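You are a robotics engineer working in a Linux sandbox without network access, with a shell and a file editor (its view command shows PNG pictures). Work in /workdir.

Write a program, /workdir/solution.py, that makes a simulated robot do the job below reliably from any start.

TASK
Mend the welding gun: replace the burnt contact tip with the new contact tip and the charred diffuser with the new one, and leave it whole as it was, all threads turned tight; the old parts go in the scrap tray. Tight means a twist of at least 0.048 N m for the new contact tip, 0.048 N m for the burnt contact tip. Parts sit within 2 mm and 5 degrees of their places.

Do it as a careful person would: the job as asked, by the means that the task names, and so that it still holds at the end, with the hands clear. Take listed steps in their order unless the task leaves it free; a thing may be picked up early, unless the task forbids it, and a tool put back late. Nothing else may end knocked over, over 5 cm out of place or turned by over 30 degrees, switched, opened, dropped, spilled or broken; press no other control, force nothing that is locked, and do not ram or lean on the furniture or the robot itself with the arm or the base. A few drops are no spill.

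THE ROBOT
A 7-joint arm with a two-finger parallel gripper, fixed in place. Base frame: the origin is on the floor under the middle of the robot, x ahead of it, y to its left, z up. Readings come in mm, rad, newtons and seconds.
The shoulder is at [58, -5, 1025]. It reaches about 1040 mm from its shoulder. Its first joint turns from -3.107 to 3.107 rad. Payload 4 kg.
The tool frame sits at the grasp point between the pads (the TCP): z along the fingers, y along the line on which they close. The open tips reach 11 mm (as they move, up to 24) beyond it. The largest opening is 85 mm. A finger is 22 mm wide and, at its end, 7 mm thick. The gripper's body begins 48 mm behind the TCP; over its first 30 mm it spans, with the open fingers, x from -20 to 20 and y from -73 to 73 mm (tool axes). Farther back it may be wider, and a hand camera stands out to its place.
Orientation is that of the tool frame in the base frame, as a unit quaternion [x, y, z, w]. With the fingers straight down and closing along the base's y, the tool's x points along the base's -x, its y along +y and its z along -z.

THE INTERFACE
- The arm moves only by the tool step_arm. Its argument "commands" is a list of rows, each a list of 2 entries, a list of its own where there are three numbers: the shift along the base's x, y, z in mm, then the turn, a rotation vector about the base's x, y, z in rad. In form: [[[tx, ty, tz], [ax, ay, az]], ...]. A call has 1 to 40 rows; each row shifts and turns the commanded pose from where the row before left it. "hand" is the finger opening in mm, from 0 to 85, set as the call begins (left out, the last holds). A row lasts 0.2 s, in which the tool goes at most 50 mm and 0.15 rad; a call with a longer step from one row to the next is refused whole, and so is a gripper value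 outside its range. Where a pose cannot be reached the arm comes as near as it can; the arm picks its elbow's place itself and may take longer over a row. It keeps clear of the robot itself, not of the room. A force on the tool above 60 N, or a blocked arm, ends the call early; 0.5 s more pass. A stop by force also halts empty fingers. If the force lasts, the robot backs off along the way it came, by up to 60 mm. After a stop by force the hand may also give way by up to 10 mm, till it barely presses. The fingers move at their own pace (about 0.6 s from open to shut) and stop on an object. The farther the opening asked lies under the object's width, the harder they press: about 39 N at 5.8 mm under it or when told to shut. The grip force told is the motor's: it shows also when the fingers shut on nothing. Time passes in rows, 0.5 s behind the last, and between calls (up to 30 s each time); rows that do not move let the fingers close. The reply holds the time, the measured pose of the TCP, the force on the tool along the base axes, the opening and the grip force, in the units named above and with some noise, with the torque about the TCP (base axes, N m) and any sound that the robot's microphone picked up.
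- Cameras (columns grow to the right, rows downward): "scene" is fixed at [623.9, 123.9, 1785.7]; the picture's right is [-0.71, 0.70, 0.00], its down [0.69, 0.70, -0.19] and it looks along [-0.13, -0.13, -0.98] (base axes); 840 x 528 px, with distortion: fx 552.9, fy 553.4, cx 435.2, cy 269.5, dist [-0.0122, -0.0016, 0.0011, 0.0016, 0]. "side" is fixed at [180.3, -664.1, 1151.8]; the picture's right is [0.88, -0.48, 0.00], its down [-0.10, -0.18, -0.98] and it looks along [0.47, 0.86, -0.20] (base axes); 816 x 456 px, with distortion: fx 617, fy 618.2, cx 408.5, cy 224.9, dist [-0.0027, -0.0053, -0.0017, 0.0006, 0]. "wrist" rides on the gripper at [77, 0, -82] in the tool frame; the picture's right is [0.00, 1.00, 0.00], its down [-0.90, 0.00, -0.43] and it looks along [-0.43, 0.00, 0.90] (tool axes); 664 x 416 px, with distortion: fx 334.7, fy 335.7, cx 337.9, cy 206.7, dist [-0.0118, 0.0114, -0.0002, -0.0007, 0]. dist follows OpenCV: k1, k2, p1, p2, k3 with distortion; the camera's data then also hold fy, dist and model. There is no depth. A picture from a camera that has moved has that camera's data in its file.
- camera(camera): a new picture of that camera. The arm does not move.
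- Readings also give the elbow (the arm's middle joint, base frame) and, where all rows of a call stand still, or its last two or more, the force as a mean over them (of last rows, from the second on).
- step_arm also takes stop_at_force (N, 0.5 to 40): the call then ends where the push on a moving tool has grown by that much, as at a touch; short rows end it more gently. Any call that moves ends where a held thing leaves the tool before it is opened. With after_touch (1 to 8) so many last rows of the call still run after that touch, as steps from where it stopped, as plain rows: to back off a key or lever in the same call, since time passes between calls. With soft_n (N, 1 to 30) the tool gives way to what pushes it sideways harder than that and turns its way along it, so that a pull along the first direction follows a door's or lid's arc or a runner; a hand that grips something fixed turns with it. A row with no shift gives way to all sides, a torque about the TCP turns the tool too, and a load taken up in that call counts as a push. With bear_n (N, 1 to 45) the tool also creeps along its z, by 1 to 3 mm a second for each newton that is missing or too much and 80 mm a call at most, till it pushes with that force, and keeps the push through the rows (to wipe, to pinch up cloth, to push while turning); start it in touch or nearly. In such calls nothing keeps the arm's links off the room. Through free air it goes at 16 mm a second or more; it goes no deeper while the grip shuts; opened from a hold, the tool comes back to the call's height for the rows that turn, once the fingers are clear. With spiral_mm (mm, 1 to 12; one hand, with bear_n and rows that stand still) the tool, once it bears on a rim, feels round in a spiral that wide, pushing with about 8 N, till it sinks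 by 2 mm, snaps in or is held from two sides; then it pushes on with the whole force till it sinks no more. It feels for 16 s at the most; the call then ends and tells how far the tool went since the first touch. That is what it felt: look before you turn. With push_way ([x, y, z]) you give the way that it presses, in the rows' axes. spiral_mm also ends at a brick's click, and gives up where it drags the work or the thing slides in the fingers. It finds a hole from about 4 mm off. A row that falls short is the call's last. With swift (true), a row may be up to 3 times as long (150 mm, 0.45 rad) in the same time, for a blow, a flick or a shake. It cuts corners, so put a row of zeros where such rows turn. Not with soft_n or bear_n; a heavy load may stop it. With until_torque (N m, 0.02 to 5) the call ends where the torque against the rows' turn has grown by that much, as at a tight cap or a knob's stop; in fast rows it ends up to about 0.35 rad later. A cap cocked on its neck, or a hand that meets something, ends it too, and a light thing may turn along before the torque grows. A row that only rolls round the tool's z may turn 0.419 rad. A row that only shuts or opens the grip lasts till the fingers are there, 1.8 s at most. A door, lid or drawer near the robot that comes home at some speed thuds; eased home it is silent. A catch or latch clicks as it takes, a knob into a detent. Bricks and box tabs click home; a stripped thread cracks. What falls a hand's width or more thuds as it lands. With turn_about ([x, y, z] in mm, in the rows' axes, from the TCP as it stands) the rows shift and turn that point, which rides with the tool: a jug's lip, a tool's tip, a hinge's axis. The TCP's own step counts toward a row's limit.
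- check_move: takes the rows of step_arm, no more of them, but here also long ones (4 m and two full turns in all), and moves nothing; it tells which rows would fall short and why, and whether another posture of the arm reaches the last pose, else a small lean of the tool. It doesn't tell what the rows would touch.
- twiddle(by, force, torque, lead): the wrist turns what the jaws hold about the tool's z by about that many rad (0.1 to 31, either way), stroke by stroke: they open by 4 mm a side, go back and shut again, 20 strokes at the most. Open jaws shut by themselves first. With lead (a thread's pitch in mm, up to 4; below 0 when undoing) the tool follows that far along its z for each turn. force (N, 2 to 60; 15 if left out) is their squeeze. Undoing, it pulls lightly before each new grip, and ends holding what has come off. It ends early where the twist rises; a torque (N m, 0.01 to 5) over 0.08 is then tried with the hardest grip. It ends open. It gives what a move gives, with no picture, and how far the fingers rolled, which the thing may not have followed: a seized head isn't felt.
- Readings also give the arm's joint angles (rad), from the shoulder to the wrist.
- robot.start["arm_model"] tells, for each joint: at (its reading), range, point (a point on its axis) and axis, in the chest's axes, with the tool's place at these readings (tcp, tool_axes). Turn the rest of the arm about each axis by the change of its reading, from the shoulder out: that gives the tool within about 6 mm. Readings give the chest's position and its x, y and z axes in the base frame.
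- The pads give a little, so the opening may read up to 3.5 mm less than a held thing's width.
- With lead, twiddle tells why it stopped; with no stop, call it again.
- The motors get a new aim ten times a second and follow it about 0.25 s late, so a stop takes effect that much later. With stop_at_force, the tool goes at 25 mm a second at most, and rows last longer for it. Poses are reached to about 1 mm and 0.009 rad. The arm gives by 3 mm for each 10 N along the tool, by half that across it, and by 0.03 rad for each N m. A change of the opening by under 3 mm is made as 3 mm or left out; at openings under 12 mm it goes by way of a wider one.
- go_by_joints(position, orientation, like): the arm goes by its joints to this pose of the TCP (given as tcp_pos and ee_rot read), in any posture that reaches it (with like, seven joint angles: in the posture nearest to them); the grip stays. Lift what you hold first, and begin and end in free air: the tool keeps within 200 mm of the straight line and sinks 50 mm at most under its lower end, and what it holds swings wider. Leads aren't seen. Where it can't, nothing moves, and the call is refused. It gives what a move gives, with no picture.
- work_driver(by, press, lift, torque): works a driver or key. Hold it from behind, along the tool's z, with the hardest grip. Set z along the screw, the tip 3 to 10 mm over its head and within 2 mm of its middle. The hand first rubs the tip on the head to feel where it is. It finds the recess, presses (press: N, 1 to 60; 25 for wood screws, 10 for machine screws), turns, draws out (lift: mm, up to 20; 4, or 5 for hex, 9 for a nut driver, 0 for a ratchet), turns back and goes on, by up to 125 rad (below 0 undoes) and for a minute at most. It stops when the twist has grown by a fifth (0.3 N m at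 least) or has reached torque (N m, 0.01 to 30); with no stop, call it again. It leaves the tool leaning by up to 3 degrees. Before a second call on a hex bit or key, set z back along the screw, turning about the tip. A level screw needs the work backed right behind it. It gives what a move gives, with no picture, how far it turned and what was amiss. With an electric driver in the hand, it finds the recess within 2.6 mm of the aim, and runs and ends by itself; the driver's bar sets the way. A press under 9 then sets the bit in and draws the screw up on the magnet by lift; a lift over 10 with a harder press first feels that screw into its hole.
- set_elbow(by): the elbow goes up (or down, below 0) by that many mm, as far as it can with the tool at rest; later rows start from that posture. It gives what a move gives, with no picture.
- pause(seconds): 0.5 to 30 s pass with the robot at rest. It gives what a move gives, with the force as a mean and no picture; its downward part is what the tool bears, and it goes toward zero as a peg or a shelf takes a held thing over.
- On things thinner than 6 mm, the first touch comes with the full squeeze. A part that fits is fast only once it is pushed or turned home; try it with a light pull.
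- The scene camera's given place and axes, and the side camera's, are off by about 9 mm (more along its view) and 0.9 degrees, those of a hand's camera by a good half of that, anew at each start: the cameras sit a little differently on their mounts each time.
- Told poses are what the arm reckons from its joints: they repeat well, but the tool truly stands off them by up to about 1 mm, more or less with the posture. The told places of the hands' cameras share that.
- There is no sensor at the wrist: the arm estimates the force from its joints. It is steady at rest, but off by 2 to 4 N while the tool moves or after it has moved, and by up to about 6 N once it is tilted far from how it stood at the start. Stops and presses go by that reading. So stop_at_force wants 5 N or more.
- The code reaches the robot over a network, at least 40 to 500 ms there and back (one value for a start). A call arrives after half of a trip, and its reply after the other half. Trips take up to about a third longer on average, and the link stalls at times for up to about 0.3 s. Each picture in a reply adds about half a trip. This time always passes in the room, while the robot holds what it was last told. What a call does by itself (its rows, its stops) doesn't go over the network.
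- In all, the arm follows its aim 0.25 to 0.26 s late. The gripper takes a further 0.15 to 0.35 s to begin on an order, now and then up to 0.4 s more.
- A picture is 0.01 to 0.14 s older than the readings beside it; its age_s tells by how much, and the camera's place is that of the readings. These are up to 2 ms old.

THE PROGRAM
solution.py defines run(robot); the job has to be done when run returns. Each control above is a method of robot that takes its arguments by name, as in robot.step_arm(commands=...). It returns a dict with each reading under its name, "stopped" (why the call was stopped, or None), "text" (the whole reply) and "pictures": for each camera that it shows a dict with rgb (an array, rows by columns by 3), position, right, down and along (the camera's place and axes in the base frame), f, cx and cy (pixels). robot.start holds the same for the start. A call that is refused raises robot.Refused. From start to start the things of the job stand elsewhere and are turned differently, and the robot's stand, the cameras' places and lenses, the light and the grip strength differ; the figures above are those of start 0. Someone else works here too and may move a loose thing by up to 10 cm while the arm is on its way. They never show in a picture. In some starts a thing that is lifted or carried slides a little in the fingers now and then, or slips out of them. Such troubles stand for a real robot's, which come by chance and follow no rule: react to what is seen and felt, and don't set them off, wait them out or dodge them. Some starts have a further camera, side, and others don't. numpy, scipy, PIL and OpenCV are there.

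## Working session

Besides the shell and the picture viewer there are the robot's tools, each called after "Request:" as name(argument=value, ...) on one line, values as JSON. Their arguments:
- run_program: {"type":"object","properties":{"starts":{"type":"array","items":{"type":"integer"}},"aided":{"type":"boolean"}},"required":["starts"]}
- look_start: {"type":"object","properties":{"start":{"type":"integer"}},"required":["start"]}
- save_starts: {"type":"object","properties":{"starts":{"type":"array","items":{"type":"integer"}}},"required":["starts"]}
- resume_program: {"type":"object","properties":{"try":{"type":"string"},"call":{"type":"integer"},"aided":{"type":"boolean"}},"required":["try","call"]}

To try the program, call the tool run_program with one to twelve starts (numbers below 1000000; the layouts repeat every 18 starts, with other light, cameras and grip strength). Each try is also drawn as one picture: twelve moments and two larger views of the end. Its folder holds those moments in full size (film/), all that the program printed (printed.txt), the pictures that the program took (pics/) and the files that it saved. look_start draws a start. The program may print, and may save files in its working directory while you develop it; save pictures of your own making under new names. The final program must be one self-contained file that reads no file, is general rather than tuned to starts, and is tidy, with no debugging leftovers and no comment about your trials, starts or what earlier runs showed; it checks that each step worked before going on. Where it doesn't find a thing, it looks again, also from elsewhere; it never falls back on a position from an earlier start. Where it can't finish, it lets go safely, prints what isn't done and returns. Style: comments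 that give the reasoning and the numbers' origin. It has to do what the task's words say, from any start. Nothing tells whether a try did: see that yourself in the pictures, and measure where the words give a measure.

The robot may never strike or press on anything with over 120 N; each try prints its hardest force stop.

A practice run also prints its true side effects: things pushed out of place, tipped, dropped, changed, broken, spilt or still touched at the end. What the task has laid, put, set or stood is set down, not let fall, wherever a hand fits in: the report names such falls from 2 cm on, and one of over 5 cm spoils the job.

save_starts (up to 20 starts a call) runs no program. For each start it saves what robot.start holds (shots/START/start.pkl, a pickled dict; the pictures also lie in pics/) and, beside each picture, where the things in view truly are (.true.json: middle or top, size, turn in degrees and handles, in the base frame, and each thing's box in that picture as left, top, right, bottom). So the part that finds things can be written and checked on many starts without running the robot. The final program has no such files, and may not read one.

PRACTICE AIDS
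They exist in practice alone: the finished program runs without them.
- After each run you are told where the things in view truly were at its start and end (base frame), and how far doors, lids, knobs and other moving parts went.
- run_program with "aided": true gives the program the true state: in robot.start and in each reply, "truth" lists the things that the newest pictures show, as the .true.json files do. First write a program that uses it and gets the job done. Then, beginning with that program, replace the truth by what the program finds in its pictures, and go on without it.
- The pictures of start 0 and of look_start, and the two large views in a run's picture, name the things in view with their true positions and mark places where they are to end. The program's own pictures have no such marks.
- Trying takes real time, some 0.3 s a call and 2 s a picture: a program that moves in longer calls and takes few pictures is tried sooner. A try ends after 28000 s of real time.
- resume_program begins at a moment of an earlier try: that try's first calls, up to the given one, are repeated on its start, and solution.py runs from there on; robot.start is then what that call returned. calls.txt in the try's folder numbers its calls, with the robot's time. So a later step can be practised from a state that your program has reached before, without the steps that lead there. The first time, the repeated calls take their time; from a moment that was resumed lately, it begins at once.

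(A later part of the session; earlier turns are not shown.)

Request:
run_program(starts=[1008,1009,1010,1011,1012,1013,1014,1015,1016,1017,1018,1019], aided=false)

```text
start 1008: the program ran to its end; ended at 804 s after 296 calls; force stops 0; side effects: none; picture: runs/033_start1008/film.png
truly, at the start (base frame, mm): new diffuser middle [745.0, 43.0, 751.0], turned 163.0 degrees; new contact tip middle [564.0, 83.0, 746.0], turned -168.0 degrees; gas nozzle middle [680.0, 100.0, 874.0], turned -90.0 degrees; burnt contact tip middle [680.0, 100.0, 892.0], turned -90.0 degrees; scrap tray top [536.0, 230.0, 744.0], turned -111.0 degrees
truly, at the end (base frame, mm): new diffuser middle [680.0, 100.0, 869.0], turned 163.0 degrees; new contact tip middle [680.0, 100.0, 892.0], turned -94.0 degrees; gas nozzle middle [680.0, 100.0, 874.0], turned -62.0 degrees; burnt contact tip middle [548.0, 251.0, 762.0], turned 14.0 degrees; charred diffuser middle [523.0, 200.0, 755.0], turned -45.0 degrees; scrap tray top [536.0, 230.0, 744.0], turned -111.0 degrees; scrap tray middle [536.0, 230.0, 754.0], turned -111.0 degrees
The gun is mended and the old parts are in the scrap tray.

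start 1009: the program ran to its end; ended at 741 s after 264 calls; force stops 0; side effects: none; picture: runs/033_start1009/film.png
truly, at the start (base frame, mm): new diffuser middle [469.0, 187.0, 751.0], turned -17.0 degrees; new contact tip middle [563.0, -20.0, 746.0], turned 77.0 degrees; gas nozzle middle [630.0, 150.0, 874.0], turned -90.0 degrees; burnt contact tip middle [630.0, 150.0, 892.0], turned -90.0 degrees; scrap tray top [473.0, 341.0, 744.0], turned -82.0 degrees
truly, at the end (base frame, mm): new diffuser middle [630.0, 150.0, 869.0], turned -14.0 degrees; new contact tip middle [630.0, 150.0, 892.0], turned 120.0 degrees; gas nozzle middle [630.0, 150.0, 874.0], turned -87.0 degrees; burnt contact tip middle [469.0, 367.0, 762.0], turned -122.0 degrees; charred diffuser middle [477.0, 313.0, 755.0], turned -90.0 degrees; scrap tray top [473.0, 341.0, 744.0], turned -82.0 degrees; scrap tray middle [473.0, 341.0, 754.0], turned -82.0 degrees
The gun is mended and the old parts are in the scrap tray.

start 1010: the program ran to its end; ended at 761 s after 260 calls; force stops 0; side effects: none; picture: runs/033_start1010/film.png
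truly, at the start (base frame, mm): new diffuser middle [578.0, 32.0, 751.0], turned -156.0 degrees; new contact tip middle [424.0, 119.0, 746.0], turned -176.0 degrees; gas nozzle middle [530.0, 100.0, 874.0], turned -90.0 degrees; burnt contact tip middle [530.0, 100.0, 892.0], turned -90.0 degrees; scrap tray top [391.0, 339.0, 744.0], turned -80.0 degrees; scrap tray middle [391.0, 339.0, 754.0], turned -80.0 degrees
truly, at the end (base frame, mm): new diffuser middle [530.0, 100.0, 869.0], turned -155.0 degrees; new contact tip middle [530.0, 100.0, 892.0], turned -89.0 degrees; gas nozzle middle [530.0, 100.0, 874.0], turned -88.0 degrees; burnt contact tip middle [387.0, 366.0, 762.0], turned -133.0 degrees; charred diffuser middle [394.0, 311.0, 755.0], turned -90.0 degrees; scrap tray top [391.0, 339.0, 744.0], turned -80.0 degrees; leaflet middle [798.0, 165.0, 873.0], turned -96.0 degrees; scrap tray middle [391.0, 339.0, 754.0], turned -80.0 degrees
The gun is mended and the old parts are in the scrap tray.

start 1011: the program ran to its end; ended at 740 s after 277 calls; force stops 0; side effects: none; picture: runs/033_start1011/film.png
truly, at the start (base frame, mm): new diffuser middle [618.0, -77.0, 751.0], turned -88.0 degrees; new contact tip middle [545.0, -10.0, 746.0], turned -74.0 degrees; gas nozzle middle [680.0, 200.0, 874.0], turned -90.0 degrees; burnt contact tip middle [680.0, 200.0, 892.0], turned -90.0 degrees; scrap tray top [564.0, 454.0, 744.0], turned -118.0 degrees
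truly, at the end (base frame, mm): new diffuser middle [680.0, 200.0, 869.0], turned -90.0 degrees; new contact tip middle [680.0, 200.0, 892.0], turned -24.0 degrees; gas nozzle middle [680.0, 200.0, 874.0], turned -92.0 degrees; burnt contact tip middle [580.0, 474.0, 762.0], turned -171.0 degrees; charred diffuser middle [548.0, 427.0, 755.0], turned -60.0 degrees; scrap tray top [564.0, 454.0, 744.0], turned -118.0 degrees
The gun is mended and the old parts are in the scrap tray.

start 1012: the program ran to its end; ended at 780 s after 275 calls; force stops 0; side effects: none; picture: runs/033_start1012/film.png
truly, at the start (base frame, mm): new diffuser middle [585.0, 191.0, 751.0], turned -30.0 degrees; new contact tip middle [722.0, 109.0, 746.0], turned -97.0 degrees; gas nozzle middle [680.0, 200.0, 874.0], turned -90.0 degrees; burnt contact tip middle [680.0, 200.0, 892.0], turned -90.0 degrees; scrap tray top [549.0, 457.0, 744.0], turned -70.0 degrees
truly, at the end (base frame, mm): new diffuser middle [680.0, 200.0, 869.0], turned -46.0 degrees; new contact tip middle [680.0, 200.0, 892.0], turned 121.0 degrees; gas nozzle middle [680.0, 200.0, 874.0], turned -89.0 degrees; burnt contact tip middle [538.0, 484.0, 762.0], turned 59.0 degrees; charred diffuser middle [558.0, 432.0, 755.0], turned -75.0 degrees; scrap tray top [549.0, 457.0, 744.0], turned -70.0 degrees
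The gun is mended and the old parts are in the scrap tray.

start 1013: the program ran to its end; ended at 880 s after 331 calls; force stops 0; side effects: none; picture: runs/033_start1013/film.png
truly, at the start (base frame, mm): new diffuser middle [588.0, 121.0, 751.0], turned -69.0 degrees; new contact tip middle [559.0, 261.0, 746.0], turned 158.0 degrees; gas nozzle middle [630.0, 200.0, 874.0], turned -90.0 degrees; burnt contact tip middle [630.0, 200.0, 892.0], turned -90.0 degrees; scrap tray top [481.0, 454.0, 744.0], turned -94.0 degrees
truly, at the end (base frame, mm): new diffuser middle [630.0, 200.0, 869.0], turned -64.0 degrees; new contact tip middle [630.0, 200.0, 892.0], turned 138.0 degrees; gas nozzle middle [630.0, 200.0, 874.0], turned -89.0 degrees; burnt contact tip middle [514.0, 503.0, 750.0], turned -59.0 degrees; charred diffuser middle [473.0, 428.0, 755.0], turned -90.0 degrees; scrap tray top [481.0, 455.0, 744.0], turned -94.0 degrees
The gun is mended and the old parts are in the scrap tray.

start 1014: the program ran to its end; ended at 756 s after 262 calls; force stops 0; side effects: none; picture: runs/033_start1014/film.png
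truly, at the start (base frame, mm): new diffuser middle [640.0, -186.0, 751.0], turned 20.0 degrees; new contact tip middle [678.0, -111.0, 746.0], turned -70.0 degrees; gas nozzle middle [580.0, 50.0, 874.0], turned -90.0 degrees; burnt contact tip middle [580.0, 50.0, 892.0], turned -90.0 degrees; scrap tray top [446.0, 172.0, 744.0], turned -70.0 degrees; scrap tray middle [446.0, 172.0, 754.0], turned -70.0 degrees
truly, at the end (base frame, mm): new diffuser middle [580.0, 50.0, 869.0], turned 19.0 degrees; new contact tip middle [580.0, 50.0, 892.0], turned -89.0 degrees; gas nozzle middle [724.0, -89.0, 753.0], turned 162.0 degrees; burnt contact tip middle [436.0, 199.0, 762.0], turned -133.0 degrees; charred diffuser middle [454.0, 147.0, 755.0], turned -75.0 degrees; scrap tray top [446.0, 172.0, 744.0], turned -70.0 degrees; scrap tray middle [446.0, 172.0, 754.0], turned -70.0 degrees; leaflet middle [857.0, 76.0, 873.0], turned -97.0 degrees
Stopped: the hand can't get at the gas nozzle. Not done: press the nozzle home; see that the old parts are in the tray.

start 1015: the program ran to its end; ended at 776 s after 274 calls; force stops 0; side effects: none; picture: runs/033_start1015/film.png
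truly, at the start (base frame, mm): new diffuser middle [604.0, 110.0, 751.0], turned -149.0 degrees; new contact tip middle [669.0, 8.0, 746.0], turned 93.0 degrees; gas nozzle middle [530.0, 50.0, 874.0], turned -90.0 degrees; burnt contact tip middle [530.0, 50.0, 892.0], turned -90.0 degrees; scrap tray top [388.0, 257.0, 744.0], turned -102.0 degrees; scrap tray middle [388.0, 257.0, 754.0], turned -102.0 degrees
truly, at the end (base frame, mm): new diffuser middle [530.0, 50.0, 869.0], turned -149.0 degrees; new contact tip middle [530.0, 50.0, 892.0], turned 106.0 degrees; gas nozzle middle [530.0, 50.0, 874.0], turned -89.0 degrees; burnt contact tip middle [396.0, 283.0, 762.0], turned -150.0 degrees; charred diffuser middle [383.0, 230.0, 755.0], turned -75.0 degrees; scrap tray top [388.0, 257.0, 744.0], turned -102.0 degrees; scrap tray middle [388.0, 257.0, 754.0], turned -102.0 degrees; leaflet middle [861.0, 99.0, 873.0], turned -90.0 degrees
The gun is mended and the old parts are in the scrap tray.

start 1016: the program ran to its end; ended at 752 s after 260 calls; force stops 0; side effects: none; picture: runs/033_start1016/film.png
truly, at the start (base frame, mm): new diffuser middle [566.0, 145.0, 751.0], turned 140.0 degrees; new contact tip middle [495.0, 184.0, 746.0], turned 39.0 degrees; gas nozzle middle [580.0, 250.0, 874.0], turned -90.0 degrees; burnt contact tip middle [580.0, 250.0, 892.0], turned -90.0 degrees; scrap tray top [450.0, 336.0, 744.0], turned -77.0 degrees; scrap tray middle [450.0, 336.0, 754.0], turned -77.0 degrees
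truly, at the end (base frame, mm): new diffuser middle [580.0, 250.0, 869.0], turned 139.0 degrees; new contact tip middle [580.0, 250.0, 892.0], turned -73.0 degrees; gas nozzle middle [580.0, 250.0, 874.0], turned -88.0 degrees; burnt contact tip middle [444.0, 359.0, 762.0], turned -122.0 degrees; charred diffuser middle [454.0, 310.0, 755.0], turned -76.0 degrees; scrap tray top [450.0, 336.0, 744.0], turned -77.0 degrees; leaflet middle [801.0, 191.0, 873.0], turned -80.0 degrees; scrap tray middle [450.0, 336.0, 754.0], turned -77.0 degrees
The gun is mended and the old parts are in the scrap tray.

start 1017: the program ran to its end; ended at 494 s after 204 calls; force stops 0; side effects: none; picture: runs/033_start1017/film.png
truly, at the start (base frame, mm): new diffuser middle [542.0, 8.0, 751.0], turned 83.0 degrees; new contact tip middle [603.0, -33.0, 746.0], turned -169.0 degrees; gas nozzle middle [630.0, 50.0, 874.0], turned -90.0 degrees; burnt contact tip middle [630.0, 50.0, 892.0], turned -90.0 degrees; scrap tray top [488.0, 306.0, 744.0], turned -107.0 degrees
truly, at the end (base frame, mm): new diffuser middle [630.0, 50.0, 869.0], turned 88.0 degrees; new contact tip middle [572.0, 122.0, 746.0], turned -28.0 degrees; gas nozzle middle [512.0, 127.0, 778.0], turned -90.0 degrees; burnt contact tip middle [495.0, 329.0, 762.0], turned -152.0 degrees; charred diffuser middle [479.0, 281.0, 755.0], turned -75.0 degrees; scrap tray top [488.0, 306.0, 744.0], turned -107.0 degrees; scrap tray middle [488.0, 306.0, 754.0], turned -107.0 degrees
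Stopped: the hand can't get at the new contact tip. Not done: screw in the new tip; press the nozzle home; see that the old parts are in the tray.

start 1018: the program ran to its end; ended at 803 s after 292 calls; force stops 0; side effects: none; picture: runs/033_start1018/film.png
truly, at the start (base frame, mm): new diffuser middle [476.0, -66.0, 751.0], turned 162.0 degrees; new contact tip middle [607.0, 18.0, 746.0], turned -7.0 degrees; gas nozzle middle [680.0, 150.0, 874.0], turned -90.0 degrees; burnt contact tip middle [680.0, 150.0, 892.0], turned -90.0 degrees; scrap tray top [536.0, 376.0, 744.0], turned -71.0 degrees; scrap tray middle [536.0, 376.0, 754.0], turned -71.0 degrees
truly, at the end (base frame, mm): new diffuser middle [680.0, 150.0, 869.0], turned 158.0 degrees; new contact tip middle [680.0, 150.0, 892.0], turned -79.0 degrees; gas nozzle middle [680.0, 150.0, 874.0], turned -93.0 degrees; burnt contact tip middle [527.0, 403.0, 762.0], turned 28.0 degrees; charred diffuser middle [544.0, 349.0, 755.0], turned -90.0 degrees; scrap tray top [536.0, 376.0, 744.0], turned -71.0 degrees; scrap tray middle [536.0, 376.0, 754.0], turned -71.0 degrees
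The gun is mended and the old parts are in the scrap tray.

start 1019: the program ran to its end; ended at 726 s after 269 calls; force stops 0; side effects: none; picture: runs/033_start1019/film.png
truly, at the start (base frame, mm): new diffuser middle [753.0, -14.0, 751.0], turned -159.0 degrees; new contact tip middle [533.0, 94.0, 746.0], turned -5.0 degrees; gas nozzle middle [630.0, 50.0, 874.0], turned -90.0 degrees; burnt contact tip middle [630.0, 50.0, 892.0], turned -90.0 degrees; scrap tray top [483.0, 308.0, 744.0], turned -69.0 degrees
truly, at the end (base frame, mm): new diffuser middle [630.0, 50.0, 869.0], turned -161.0 degrees; new contact tip middle [630.0, 50.0, 892.0], turned -103.0 degrees; gas nozzle middle [630.0, 50.0, 874.0], turned -89.0 degrees; burnt contact tip middle [474.0, 335.0, 762.0], turned -125.0 degrees; charred diffuser middle [492.0, 282.0, 755.0], turned -75.0 degrees; scrap tray top [483.0, 308.0, 744.0], turned -69.0 degrees; scrap tray middle [483.0, 308.0, 754.0], turned -69.0 degrees
The gun is mended and the old parts are in the scrap tray.
```

View /workdir/runs/033_start1014/film.png

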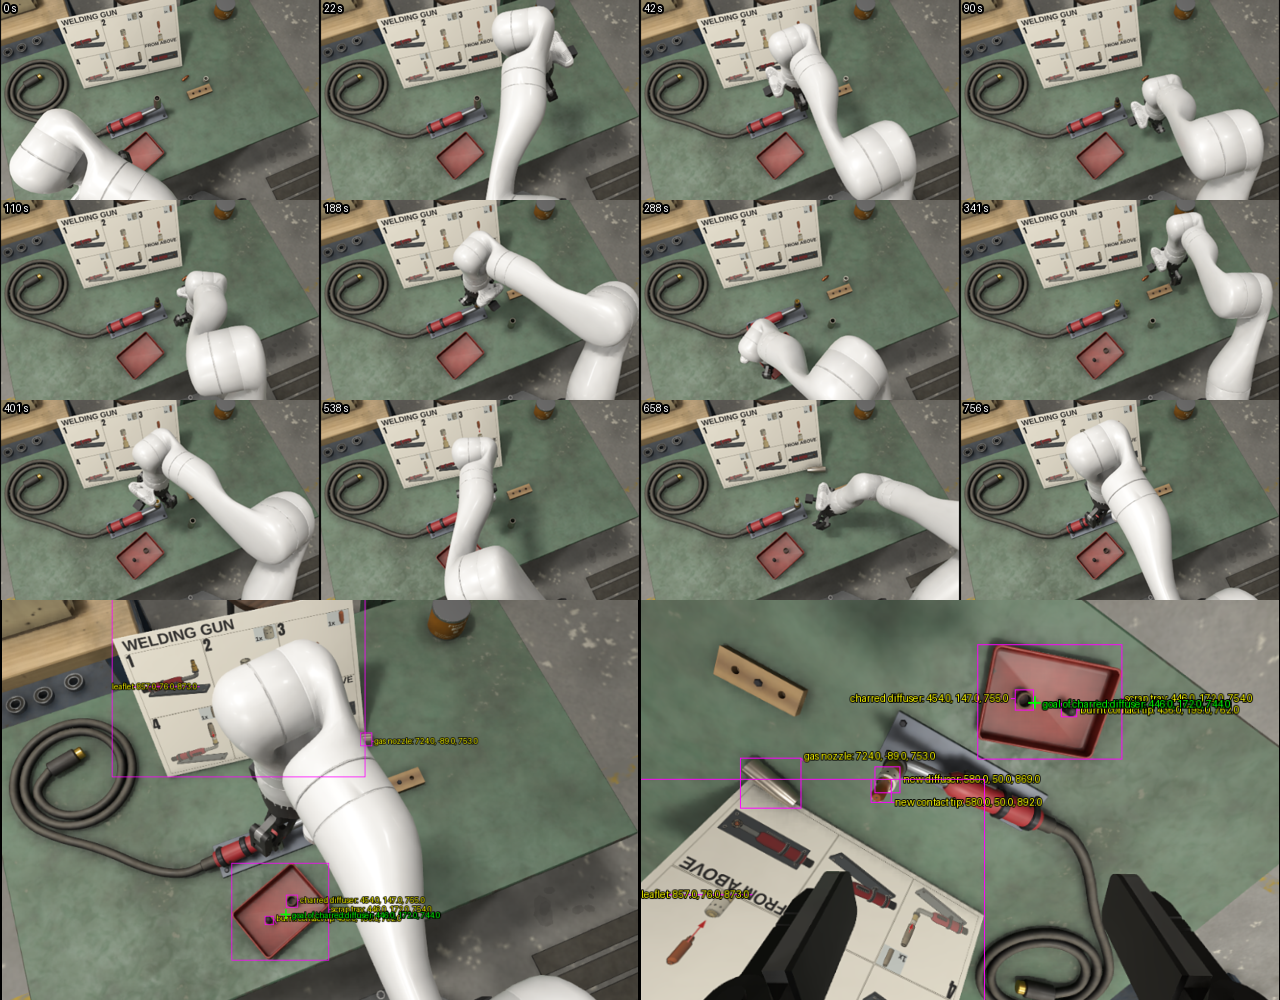

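View /workdir/runs/033_start1017/film.png

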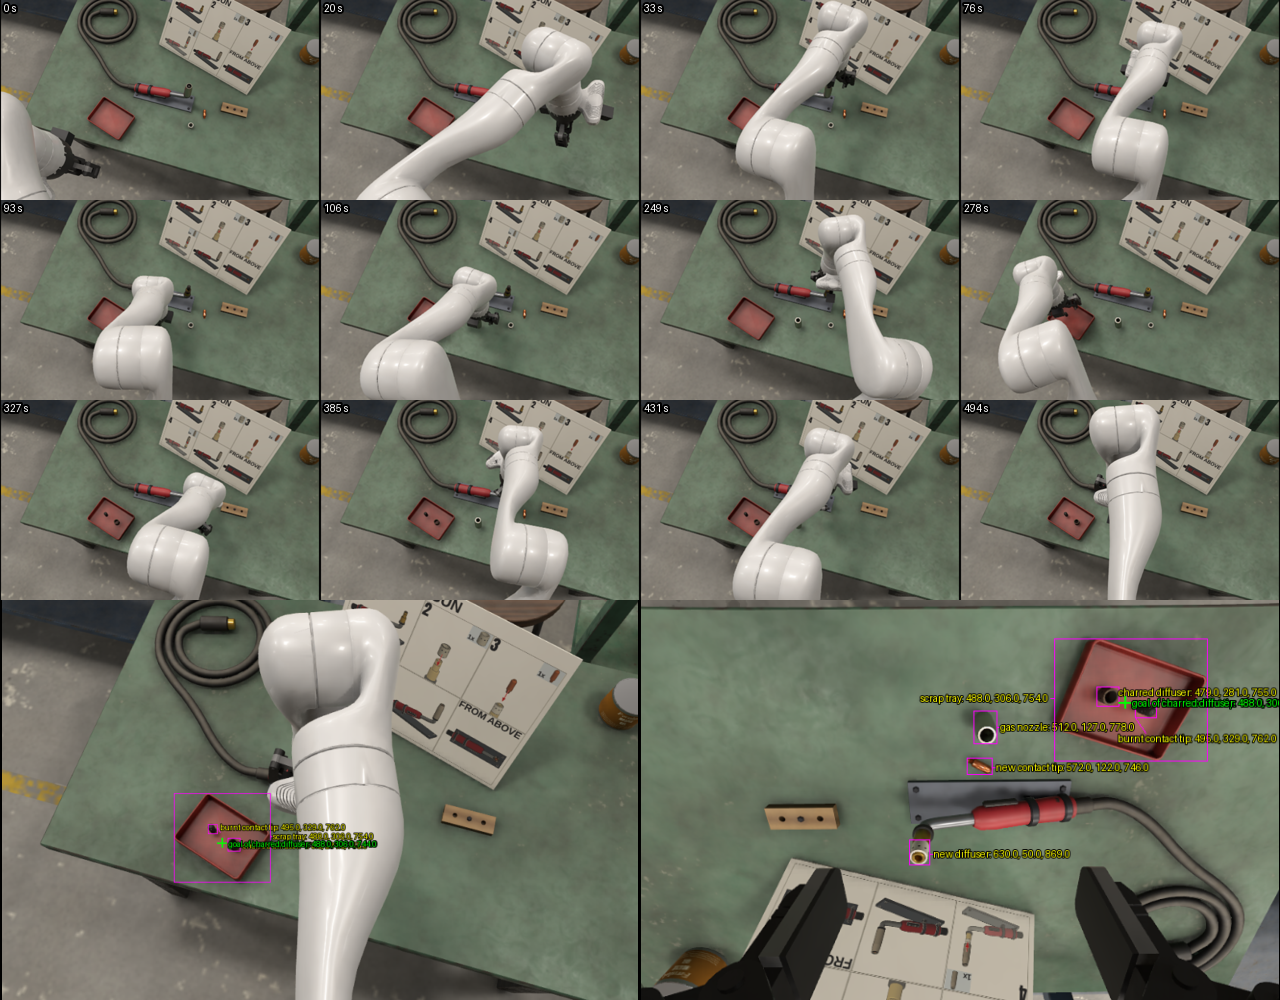

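```bash
cd /workdir; md5sum solution.py full.py; ls runs/033_start1014 runs/033_start1014/pics | head -30; tail -50 runs/033_start1014/calls.txt | cut -c1-170
```

```text
6e264f8e8453aea727f7da1c7618b4cb  solution.py
6e264f8e8453aea727f7da1c7618b4cb  full.py
runs/033_start1014:
calls.txt
film
film.png
pics
printed.txt
solution.py

runs/033_start1014/pics:
000_scene.json
000_scene.png
000_side.json
000_side.png
000_wrist.json
000_wrist.png
003_wrist.json
003_wrist.png
006_wrist.json
006_wrist.png
008_wrist.json
008_wrist.png
011_wrist.json
011_wrist.png
013_wrist.json
013_wrist.png
016_wrist.json
016_wrist.png
020_wrist.json
020_wrist.png
024_wrist.json
213 646.4 s step_arm
214 646.6 s check_move
215 649.0 s step_arm
216 650.7 s step_arm
217 653.4 s pause
218 653.7 s check_move
219 656.6 s step_arm
220 658.2 s step_arm
221 658.5 s camera
222 658.8 s check_move
223 664.5 s step_arm
224 667.2 s step_arm
225 667.4 s camera
226 671.2 s check_move
227 674.9 s step_arm
228 675.1 s camera
229 675.4 s check_move
230 678.7 s step_arm
231 678.9 s camera
232 679.2 s check_move
233 683.7 s step_arm
234 683.9 s camera
235 684.2 s check_move
236 688.1 s step_arm
237 688.3 s camera
238 688.7 s check_move
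239 693.0 s step_arm
240 693.1 s camera
241 693.5 s check_move
242 696.8 s step_arm
243 697.0 s camera
244 711.9 s check_move
245 716.8 s step_arm
246 717.0 s camera
247 717.4 s check_move
248 723.2 s step_arm
249 724.7 s step_arm
250 724.9 s camera
251 727.3 s check_move
252 731.8 s step_arm
253 735.7 s go_by_joints
254 736.0 s check_move
255 740.5 s step_arm
256 740.8 s camera
257 741.2 s check_move
258 746.9 s step_arm
259 748.4 s step_arm
260 748.6 s camera
261 751.3 s check_move
262 755.8 s step_arm
```

```bash
cd /workdir && ls && wc -l p1.py p2.py p3.py && cat mk.sh && cat p1.py
```

```text
a1.py
a10.py
a11.py
a12.py
a13.py
a14.py
a15.py
a16.py
a17.py
a18.py
a19.py
a2.py
a20.py
a21.py
a22.py
a23.py
a24.py
a25.py
a26.py
a27.py
a28.py
a29.py
a3.py
a30.py
a31.py
a32.py
a33.py
a4.py
a5.py
a6.py
a7.py
a8.py
a9.py
cal.py
cal2.py
col.py
data
dev.py
ds.py
e1.py
e2.py
e3.py
e4.py
e5.py
e6.py
e7.py
e8.py
e9.py
ed.py
fing.py
fing2.py
full.py
good_017.py
good_021.py
good_024.py
good_026.py
good_028.py
good_029.py
good_030.py
good_032.py
good_033.py
hg.py
lib0.py
mk.sh
mont.py
mounts.pkl
mounts2.pkl
mounts3.pkl
moved.py
p1.py
p2.py
p3.py
pics
runs
rv.py
shots
solution.py
start0
t1.py
t2.py
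t3.py
t4.py
t5.py
tv.py
v
x1.py
x2.py
x3.py
xb.py
xd.py
  417 p1.py
  314 p2.py
 1009 p3.py
 1740 total
cat p1.py p2.py p3.py > full.py
cat full.py dev.py $1 > solution.py
"""Mend the welding gun: swap its contact tip and its diffuser.

The nozzle is pulled off and stood on the bench, the burnt tip is unscrewed and
the charred diffuser lifted off, both into the scrap tray. The new diffuser goes
on, the new tip is stood in its bore and screwed tight, and the nozzle is pressed
home. Everything is found with the hand's camera, which is calibrated first.

Lengths are in mm, angles in degrees unless a name or comment says otherwise.
"""
import collections
import contextlib
import functools
import itertools
import math
from dataclasses import dataclass

import cv2
import numpy as np
from scipy.ndimage import distance_transform_edt, label, maximum_filter, minimum_filter
from scipy.optimize import least_squares, minimize
from scipy.spatial.transform import Rotation

UP = np.array([0.0, 0.0, 1.0])


class Trouble(Exception):
    """A step that can't be done; the text says what is amiss."""


# ---------------------------------------------------------------- the things

@dataclass(frozen=True)
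class Part:
    """A turned part, measured in close pictures. Its axis runs from foot to head."""
    name: str
    profile: tuple   # (height above the foot, radius) along the outside
    bores: tuple     # radius of the opening in the foot and in the head, 0 for none
    hold: float      # the height at which it is gripped
    seat: float      # how far its foot stands over the bench when it is home on the gun
    travel: float    # how far it has to rise from there to be free of the gun
    started: float   # up to how far over its seat it is properly on, if not yet home
    home: float      # and up to how far over it a part that is home may be measured
    bare_foot: float   # how much of its foot the fingers must leave free to put it on
    tints: tuple     # its colours, in the terms of View.tint
    spread: tuple    # how far light and sheen move them
    sure: float = 0.3    # the score from which a close look is believed; look-alikes reach 2/3 of it
    holes: float = 0.0   # height of a ring of holes, where only that tells head from foot

    @property
    def length(self):
        return self.profile[-1][0]

    @property
    def radius(self):
        return max(r for _, r in self.profile)

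    def likeness(self, tints):
        """From 0 to 1, how much each of these tints looks like the part."""
        away = [(((tints - np.float32(t)) / np.float32(self.spread)) ** 2).sum(-1) for t in self.tints]
        return np.exp(-0.5 * np.min(away, 0))


TIP = dict(profile=((0, 3), (8, 3), (8, 6), (30, 6), (33.5, 4.8), (36, 2.8)),
           bores=(0, 0), hold=22, seat=134, travel=8, started=7, home=3.2, bare_foot=6.5)
SLEEVE = dict(profile=((0, 9.5), (22, 9.5)),
              bores=(7, 7), hold=11, seat=118, travel=24, started=4, home=2, bare_foot=-12)
NEW_TIP = Part("new contact tip", **TIP, tints=((.58, -.3, -.25),), spread=(.2, .16, .6))
OLD_TIP = Part("burnt contact tip", **TIP, tints=((.26, .09, -1.45),), spread=(.17, .09, .5))
# The diffusers' further tints are those in the hand's shade, lying face up, and in the red tray.
NEW_DIFFUSER = Part("new diffuser", **SLEEVE, holes=13.7,
                    tints=((.135, .07, .15), (.12, .015, -.3), (.165, .1, .55)), spread=(.05, .06, .45))
OLD_DIFFUSER = Part("charred diffuser", **SLEEVE,
                    tints=((.34, -.08, -.85), (.4, -.01, -1.3)), spread=(.14, .1, .55))
# The nozzle is dull metal: it mirrors the bench where it stands and the ceiling where it lies.
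NOZZLE = Part("gas nozzle", profile=((0, 12.5), (52, 12.5), (76, 10.5)),
              bores=(10, 8), hold=40, seat=96, travel=74, started=18, home=2, bare_foot=0,
              tints=((.025, -.09, -.55), (.09, -.055, -.45), (.165, -.005, -.3),
                     (.18, .05, .1), (.145, .1, .45)), spread=(.05, .045, .25), sure=0.26)

THREAD_PITCH = 1.25
TRAY_SIZE, TRAY_WALL, TRAY_FLOOR = (150, 110), 28, 4
BLOCK_SIZE, BLOCK_HEIGHT = (99, 36), 14     # the wooden block that is bolted to the bench


@dataclass
class Pose:
    """Where a part is: its middle and the unit vector from its foot to its head."""
    middle: np.ndarray
    axis: np.ndarray
    score: float = 0.0

    @property
    def standing(self):
        return abs(self.axis[2]) > 0.7

    def at(self, part, height):
        """The point of the part's axis at that height above its foot."""
        return self.middle + (height - part.length / 2) * self.axis


def unit(v):
    return v / max(np.linalg.norm(v), 1e-9)


def heading(angle):
    return np.array([math.cos(math.radians(angle)), math.sin(math.radians(angle)), 0.0])


def bearing(v):
    return math.degrees(math.atan2(v[1], v[0]))


# ------------------------------------------------------------------ the hand

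def fingertip(opening):
    """How far the tips lie beyond the TCP: they swing on 57 mm links."""
    return math.sqrt(57.15 ** 2 - (opening / 2 - 4.9) ** 2) - 32.6


def finger_boxes(opening):
    """Pads, finger backs and knuckles as (x, y, z) ranges in the tool frame."""
    y, z = opening / 2, fingertip(opening)
    boxes = [((-11, 11), (y, y + 7), (z - 38, z)),
             ((-8, 8), (y, y + 12), (z - 45, z - 6)),
             ((-18, 18), (y, y + 32), (z - 62, z - 36))]
    return boxes + [(x, (-b, -a), z) for x, (a, b), z in boxes]


# --------------------------------------------------------------------- seeing

GREY = (.14, .11)      # the tint of white and grey things


def log_colour(rgb):
    """log red/green, log blue/green and log brightness: gain and cast only shift these."""
    c = np.log(cv2.GaussianBlur(rgb.astype(np.float32), (0, 0), 0.7) + 4)
    return np.dstack([c[..., 0] - c[..., 1], c[..., 2] - c[..., 1], c.mean(2)])


def sample(image, px):
    """The image's values at pixel positions px[..., 2], zero outside of it."""
    count = px.size // 2
    grid = np.zeros((count // 256 + 1, 256, 2), np.float32)   # remap wants a picture-like map
    grid.reshape(-1, 2)[:count] = px.reshape(-1, 2)
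    values = cv2.remap(image, grid, None, cv2.INTER_LINEAR)
    return values.reshape(grid.size // 2, -1)[:count].reshape(px.shape[:-1] + image.shape[2:])


class View:
    """A picture of the hand's camera with the pose of the tool that took it."""

    LENS_AT = np.array([77.0, 0.0, -82.0])   # the camera's nominal place on the tool

    def __init__(self, picture, tcp, tool, opening):
        self.colour = log_colour(picture["rgb"])
        self.glare = self.colour[..., 2] > math.log(248)
        self.tcp, self.tool, self.opening = tcp, tool, opening
        self.lens = np.array([[picture["f"], 0, picture["cx"]],
                              [0, picture.get("fy", picture["f"]), picture["cy"]], [0, 0, 1]])
        self.dist = np.array(picture.get("dist", np.zeros(5)), float)
        self.told_axes = Rotation.from_matrix(np.column_stack(
            [picture["right"], picture["down"], picture["along"]])).as_matrix()
        self.mount(np.zeros(6))

    def mount(self, error):
        """Take account of the mount's error: a shift in tool axes, a turn (rad) in its own."""
        self.eye = self.tcp + self.tool @ (self.LENS_AT + error[:3])
        self.axes = self.told_axes @ Rotation.from_rotvec(error[3:]).as_matrix()

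    def develop(self, error, bench_colour):
        """Work out the tint (colour less the bench's) and which pixels the fingers leave."""
        self.mount(error)
        self.tint = self.colour - bench_colour.astype(np.float32)
        self.tint[self.glare, :2] = GREY     # the camera's cast is lost where it is dazzled
        self.clear = np.ones(self.tint.shape[:2], np.float32)
        for box in finger_boxes(self.opening):
            corners = self.tcp + np.array(list(itertools.product(*box))) @ self.tool.T
            cv2.fillConvexPoly(self.clear, cv2.convexHull(self.project(corners).astype(np.int32)), 0)
        self.clear = cv2.erode(self.clear, np.ones((7, 7)))
        return self

    def usable(self, in_hand):
        """1 where a part can show: between the pads too, if they are holding it."""
        return np.ones_like(self.clear) if in_hand else self.clear

    def project(self, points):
        c = (points - self.eye) @ self.axes
        depth = np.maximum(c[..., 2], 1.0)
        # Far outside the picture the distortion's polynomial would fold points back in.
        x, y = np.clip(c[..., 0] / depth, -2, 2), np.clip(c[..., 1] / depth, -2, 2)
        k1, k2, p1, p2, k3 = self.dist
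        r = x * x + y * y
        g = 1 + r * (k1 + r * (k2 + r * k3))
        u = x * g + 2 * p1 * x * y + p2 * (r + 2 * x * x)
        v = y * g + 2 * p2 * x * y + p1 * (r + 2 * y * y)
        return np.stack([u * self.lens[0, 0] + self.lens[0, 2],
                         v * self.lens[1, 1] + self.lens[1, 2]], -1)

    def bench(self):
        """1 where the green top shows; the cuts lie half way to grey and to the nozzle's olive."""
        red, blue, light = cv2.split(cv2.blur(self.tint, (3, 3)))
        return ((red < .075) & (red - blue < .085) & (blue < .1) & (light > -1.0)).astype(np.float32)

    def backdrop(self):
        """1 on all that a part may lie on: the top, the tray and the gun's bluish plate."""
        red, blue, _ = cv2.split(cv2.blur(self.tint, (3, 3)))
        return np.maximum.reduce([self.bench(), self.red(), np.float32(blue - red > .05)])

    def red(self):
        """1 on the red of the tray and the gun's handle; copper and wood lack its blue."""
        red, blue, _ = cv2.split(self.tint)
        return ((red > .4) & (blue > -.02)).astype(np.float32)


def bench_colour(views):
    """The median of the greenish pixels: the top's two ratios sum to -.3, grey's to 0."""
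    colours = np.concatenate([v.colour[::4, ::4].reshape(-1, 3) for v in views])
    green = colours[colours[:, 0] + colours[:, 1] < -.16]
    if len(green) < 0.05 * len(colours):
        raise Trouble("no bench in view")
    return np.median(green, 0)


# ---------------------------------------------------------------- calibration

class Matches:
    """Spots that two pictures share; the two rays of each must meet."""

    def __init__(self, views):
        self.views = views
        spots = [self.spots(v) for v in views]
        rows = []
        for i, j in itertools.combinations(range(len(views)), 2):
            (px, rays_i, looks_i), (_, rays_j, looks_j) = spots[i], spots[j]
            for best, second in cv2.BFMatcher().knnMatch(looks_i, looks_j, k=2):
                if best.distance < 0.8 * second.distance:
                    a, b = best.queryIdx, best.trainIdx
                    rows.append((i, j, px[a], rays_i[a], rays_j[b]))
        self.columns = [np.array(c) for c in zip(*rows)]
        # The told mount is good to some 10 mm at the bench: wider misses are mismatches.
        _, miss, depths, sine = self.meet(np.zeros(6))
        keep = (np.abs(miss) < 12) & (depths.min(0) > 150) & (depths.max(0) < 900) & (sine > .15)
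        self.columns = [c[keep] for c in self.columns]

    @staticmethod
    def spots(view):
        """SIFT spots, with the contrast evened out so that the bench's mottle counts too."""
        light = view.colour[..., 2]
        even = 128 + 110 * np.tanh((light - cv2.GaussianBlur(light, (0, 0), 12)) / 0.2)
        sift = cv2.SIFT_create(1500, contrastThreshold=0.015, enable_precise_upscale=True)
        keys, looks = sift.detectAndCompute(even.astype(np.uint8), None)
        px = np.array([k.pt for k in keys])
        flat = cv2.undistortPoints(px[:, None], view.lens, view.dist)[:, 0]
        return px, np.column_stack([flat, np.ones(len(flat))]), looks

    def meet(self, error):
        """Per match: the point, the rays' miss in pixels, both depths, their angle's sine."""
        for view in self.views:
            view.mount(error)
        i, j, _, a, b = self.columns
        axes = np.array([v.axes for v in self.views])
        eyes = np.array([v.eye for v in self.views])
        a, b = np.einsum("nij,nj->ni", axes[i], a), np.einsum("nij,nj->ni", axes[j], b)
        base, normal = eyes[j] - eyes[i], np.cross(a, b)
        sine = np.linalg.norm(normal, axis=1) + 1e-9
        depths = np.array([(np.cross(base, ray) * normal).sum(1) for ray in (b, a)]) / sine ** 2
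        miss = (base * normal).sum(1) / sine * self.views[0].lens[0, 0] / np.hypot(*depths)
        return eyes[i] + depths[0][:, None] * a, miss, depths, sine


def shift_by_pads(views, error):
    """Refine the camera's place on the bright side faces of the wide open pads.

    Far spots fix the camera's turn well but its place only to 2 mm. The pads stand
    still in the mean of the pictures, and grips are aimed relative to them.
    """
    light = np.mean([v.colour[..., 2] for v in views], 0)
    inside, outside = [], []
    for side in (-1, 1):
        # The face lies at x = 11, |y| from 43.8 to 48.8, and ends at z = -26.3.
        edges = [((43.8, z), (.3, 0)) for z in np.linspace(-24.3, 3.7, 20)]
        edges += [((48.8, z), (-.3, 0)) for z in np.linspace(-24.3, -2.3, 20)]
        edges += [((y, -26.3), (0, .3)) for y in np.linspace(44.5, 48.1, 14)]
        for (y, z), (dy, dz) in edges:
            inside.append((11, side * (y + dy), z + dz))
            outside.append((11, side * (y - dy), z - dz))
    view = views[0]
    view.mount(error)

    def contrast(shifts):
        shifts = np.atleast_2d(shifts)[:, None]
        bright, dark = (sample(light, view.project(view.tcp + (np.array(p) - shifts) @ view.tool.T))
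                        for p in (inside, outside))
        return np.tanh((bright - dark) / 0.4).mean(1)

    shifts = np.array(list(itertools.product(np.arange(-4.8, 4.9, 0.4), repeat=3)))
    shift, cost = polish(lambda s: -contrast(s)[0], shifts[contrast(shifts).argmax()], [.3] * 3)
    return shift if cost < -0.4 else np.zeros(3)


def polish(cost, start, steps):
    """The nearby minimum of cost and its value; steps are the first steps taken."""
    simplex = np.asarray(start, float) + np.vstack([np.zeros(len(steps)), np.diag(steps)])
    best = minimize(cost, start, method="Nelder-Mead",
                    options=dict(initial_simplex=simplex, xatol=0.03, fatol=1e-3, maxfev=250))
    return best.x, best.fun


def calibrate(views):
    """The mount's error, the bench's colour and its rough height, from a sweep of views."""
    colour, matches = bench_colour(views), Matches(views)
    if len(matches.columns[0]) < 60:
        raise Trouble("too little in view to calibrate the camera")
    error = np.zeros(6)
    for scale in (3, 1, 0.5):
        error = least_squares(lambda e: matches.meet(e)[1], error, loss="cauchy", f_scale=scale,
                              x_scale=[1, 1, 1, .003, .003, .003]).x
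    for _ in range(2):
        error[:3] += shift_by_pads(views, error)
        error[3:] = least_squares(lambda turn: matches.meet(np.r_[error[:3], turn])[1], error[3:],
                                  loss="cauchy", f_scale=0.5, x_scale=.003).x
    points, miss, _, _ = matches.meet(error)
    first, _, px, _, _ = matches.columns
    on_bench = np.zeros(len(px), bool)
    for i, view in enumerate(views):
        green = view.develop(error, colour).bench()
        on_bench[first == i] = sample(green, px[first == i]) > 0.5
    heights = points[on_bench & (np.abs(miss) < 1.5), 2]
    if len(heights) < 10:
        raise Trouble("the bench's height can't be made out")
    crowd = (np.abs(heights[:, None] - heights) < 3).sum(1)
    return error, colour, np.median(heights[np.abs(heights - heights[crowd.argmax()]) < 4])


# ------------------------------------------------------------- fitting a part

def outline(part, pose, eye):
    """The edges of a part as seen from eye: points, and the outward direction at each."""
    foot = pose.at(part, 0)
    eye_height = (eye - foot) @ pose.axis
    toward = eye - foot - eye_height * pose.axis
    eye_off = np.linalg.norm(toward)
    toward = unit(toward)
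    h, r = np.array([(0, 0), *part.profile, (part.length, 0)], float).T
    dh, dr = np.diff(h), np.diff(r)
    # Each face, the two ends among them, is turned to the eye within this angle of its side.
    graze = np.arccos(((dh * r[:-1] + dr * (eye_height - h[:-1])) / (dh * eye_off + 1e-9)).clip(-1, 1))
    rows = []     # height, radius, angle round the axis (rad), and 1 on a ring

    def spread(start, end, length):
        count = max(round(length / 2.4), 1)      # a point every 2.4 mm
        return [start + (end - start) * (k + .5) / count for k in range(count)]

    def ring(height, radius, first, last):
        if (last - first) * radius > 1:
            rows.extend((height, radius, a, 1) for a in spread(first, last, (last - first) * radius))

    for i in range(len(dh)):
        if dh[i] and 0 < graze[i] < math.pi:
            rows += [(h[i] + t * dh[i], r[i] + t * dr[i], graze[i], 0) for t in spread(0, 1, dh[i])]
        if i and dr[i - 1] * dh[i] >= dh[i - 1] * dr[i]:
            # A sharp rim shows wherever a face of it does, a soft bend only against the background.
            first, last = sorted(graze[i - 1:i + 1])
            ring(h[i], r[i], first if dh[i] and dh[i - 1] else 0, last)
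    ring(0, part.bores[0], 0, graze[0])
    ring(part.length, part.bores[1], 0, graze[-1])
    heights, radii, angles, on_ring = np.vstack([rows, np.multiply(rows, [1, 1, -1, 1])]).T
    radial = np.cos(angles)[:, None] * toward + np.sin(angles)[:, None] * np.cross(pose.axis, toward)
    points = foot + heights[:, None] * pose.axis + radii[:, None] * radial
    normals = np.cross(np.where(on_ring[:, None], np.cross(pose.axis, radial), pose.axis), points - eye)
    # Seen from the head's side, a tip's shoulder hides some of its thread.
    shoulder = h[r.argmax()]
    share = (shoulder - heights) / np.maximum(eye_height - heights, 1e-6)
    passing = np.linalg.norm(points + share[:, None] * (eye - points) - pose.at(part, shoulder), axis=1)
    shown = (share <= 0) | (share > 1) | (passing > part.radius)
    return points[shown], (normals / np.linalg.norm(normals, axis=1, keepdims=True))[shown]


def edge_score(part, pose, views, shifts=np.zeros((1, 3)), reach=1.0, in_hand=False):
    """From 0 to 1, how clearly the part's outline shows, for each shift of its pose.

    Colours are compared `reach` pixels to either side of the outline.
    """
    total, count = np.zeros(len(shifts)), np.zeros(len(shifts))
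    for view in views:
        points, normals = outline(part, pose, view.eye)
        step = normals * reach * ((points - view.eye) @ view.axes[:, 2:]) / view.lens[0, 0]
        points = points + shifts[:, None]
        a, b = view.project(points + step), view.project(points - step)
        usable = view.usable(in_hand)
        seen = np.minimum(sample(usable, a), sample(usable, b)) > 0.99
        # Colour ratios change about half as much across an edge as brightness does.
        jump = np.linalg.norm((sample(view.tint, a) - sample(view.tint, b)) * (2, 2, 1), axis=-1)
        total += (seen * jump / (jump + 0.3)).sum(1) / seen.shape[1]
        count += seen.mean(1)
    # An outline that only a few of the views show counts for less.
    return total / np.maximum(count, 0.7 * math.sqrt(len(views) or 1))


def skin(part, pose, eye, heights, angles):
    """Points on a part's side: a row for each height, angles counted from the eye's side."""
    toward = unit(np.cross(pose.axis, np.cross(eye - pose.middle, pose.axis)))
    angles = np.radians(angles)[:, None]
    radial = np.cos(angles) * toward + np.sin(angles) * np.cross(pose.axis, toward)
    heights = np.asarray(heights, float)[:, None, None]
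    radii = np.interp(heights, *zip(*part.profile))
    return pose.at(part, heights) + radii * radial


def skin_tints(part, pose, views, in_hand=False):
    """The tints seen on the side of the part, where no finger is in the way."""
    tints = [np.zeros((0, 3))]
    for view in views:
        heights = np.linspace(.25, .85, 7) * part.length
        px = view.project(skin(part, pose, view.eye, heights, [-40, -20, 0, 20, 40]))
        tints.append(sample(view.tint, px)[sample(view.usable(in_hand), px) > .99])
    return np.concatenate(tints)
```

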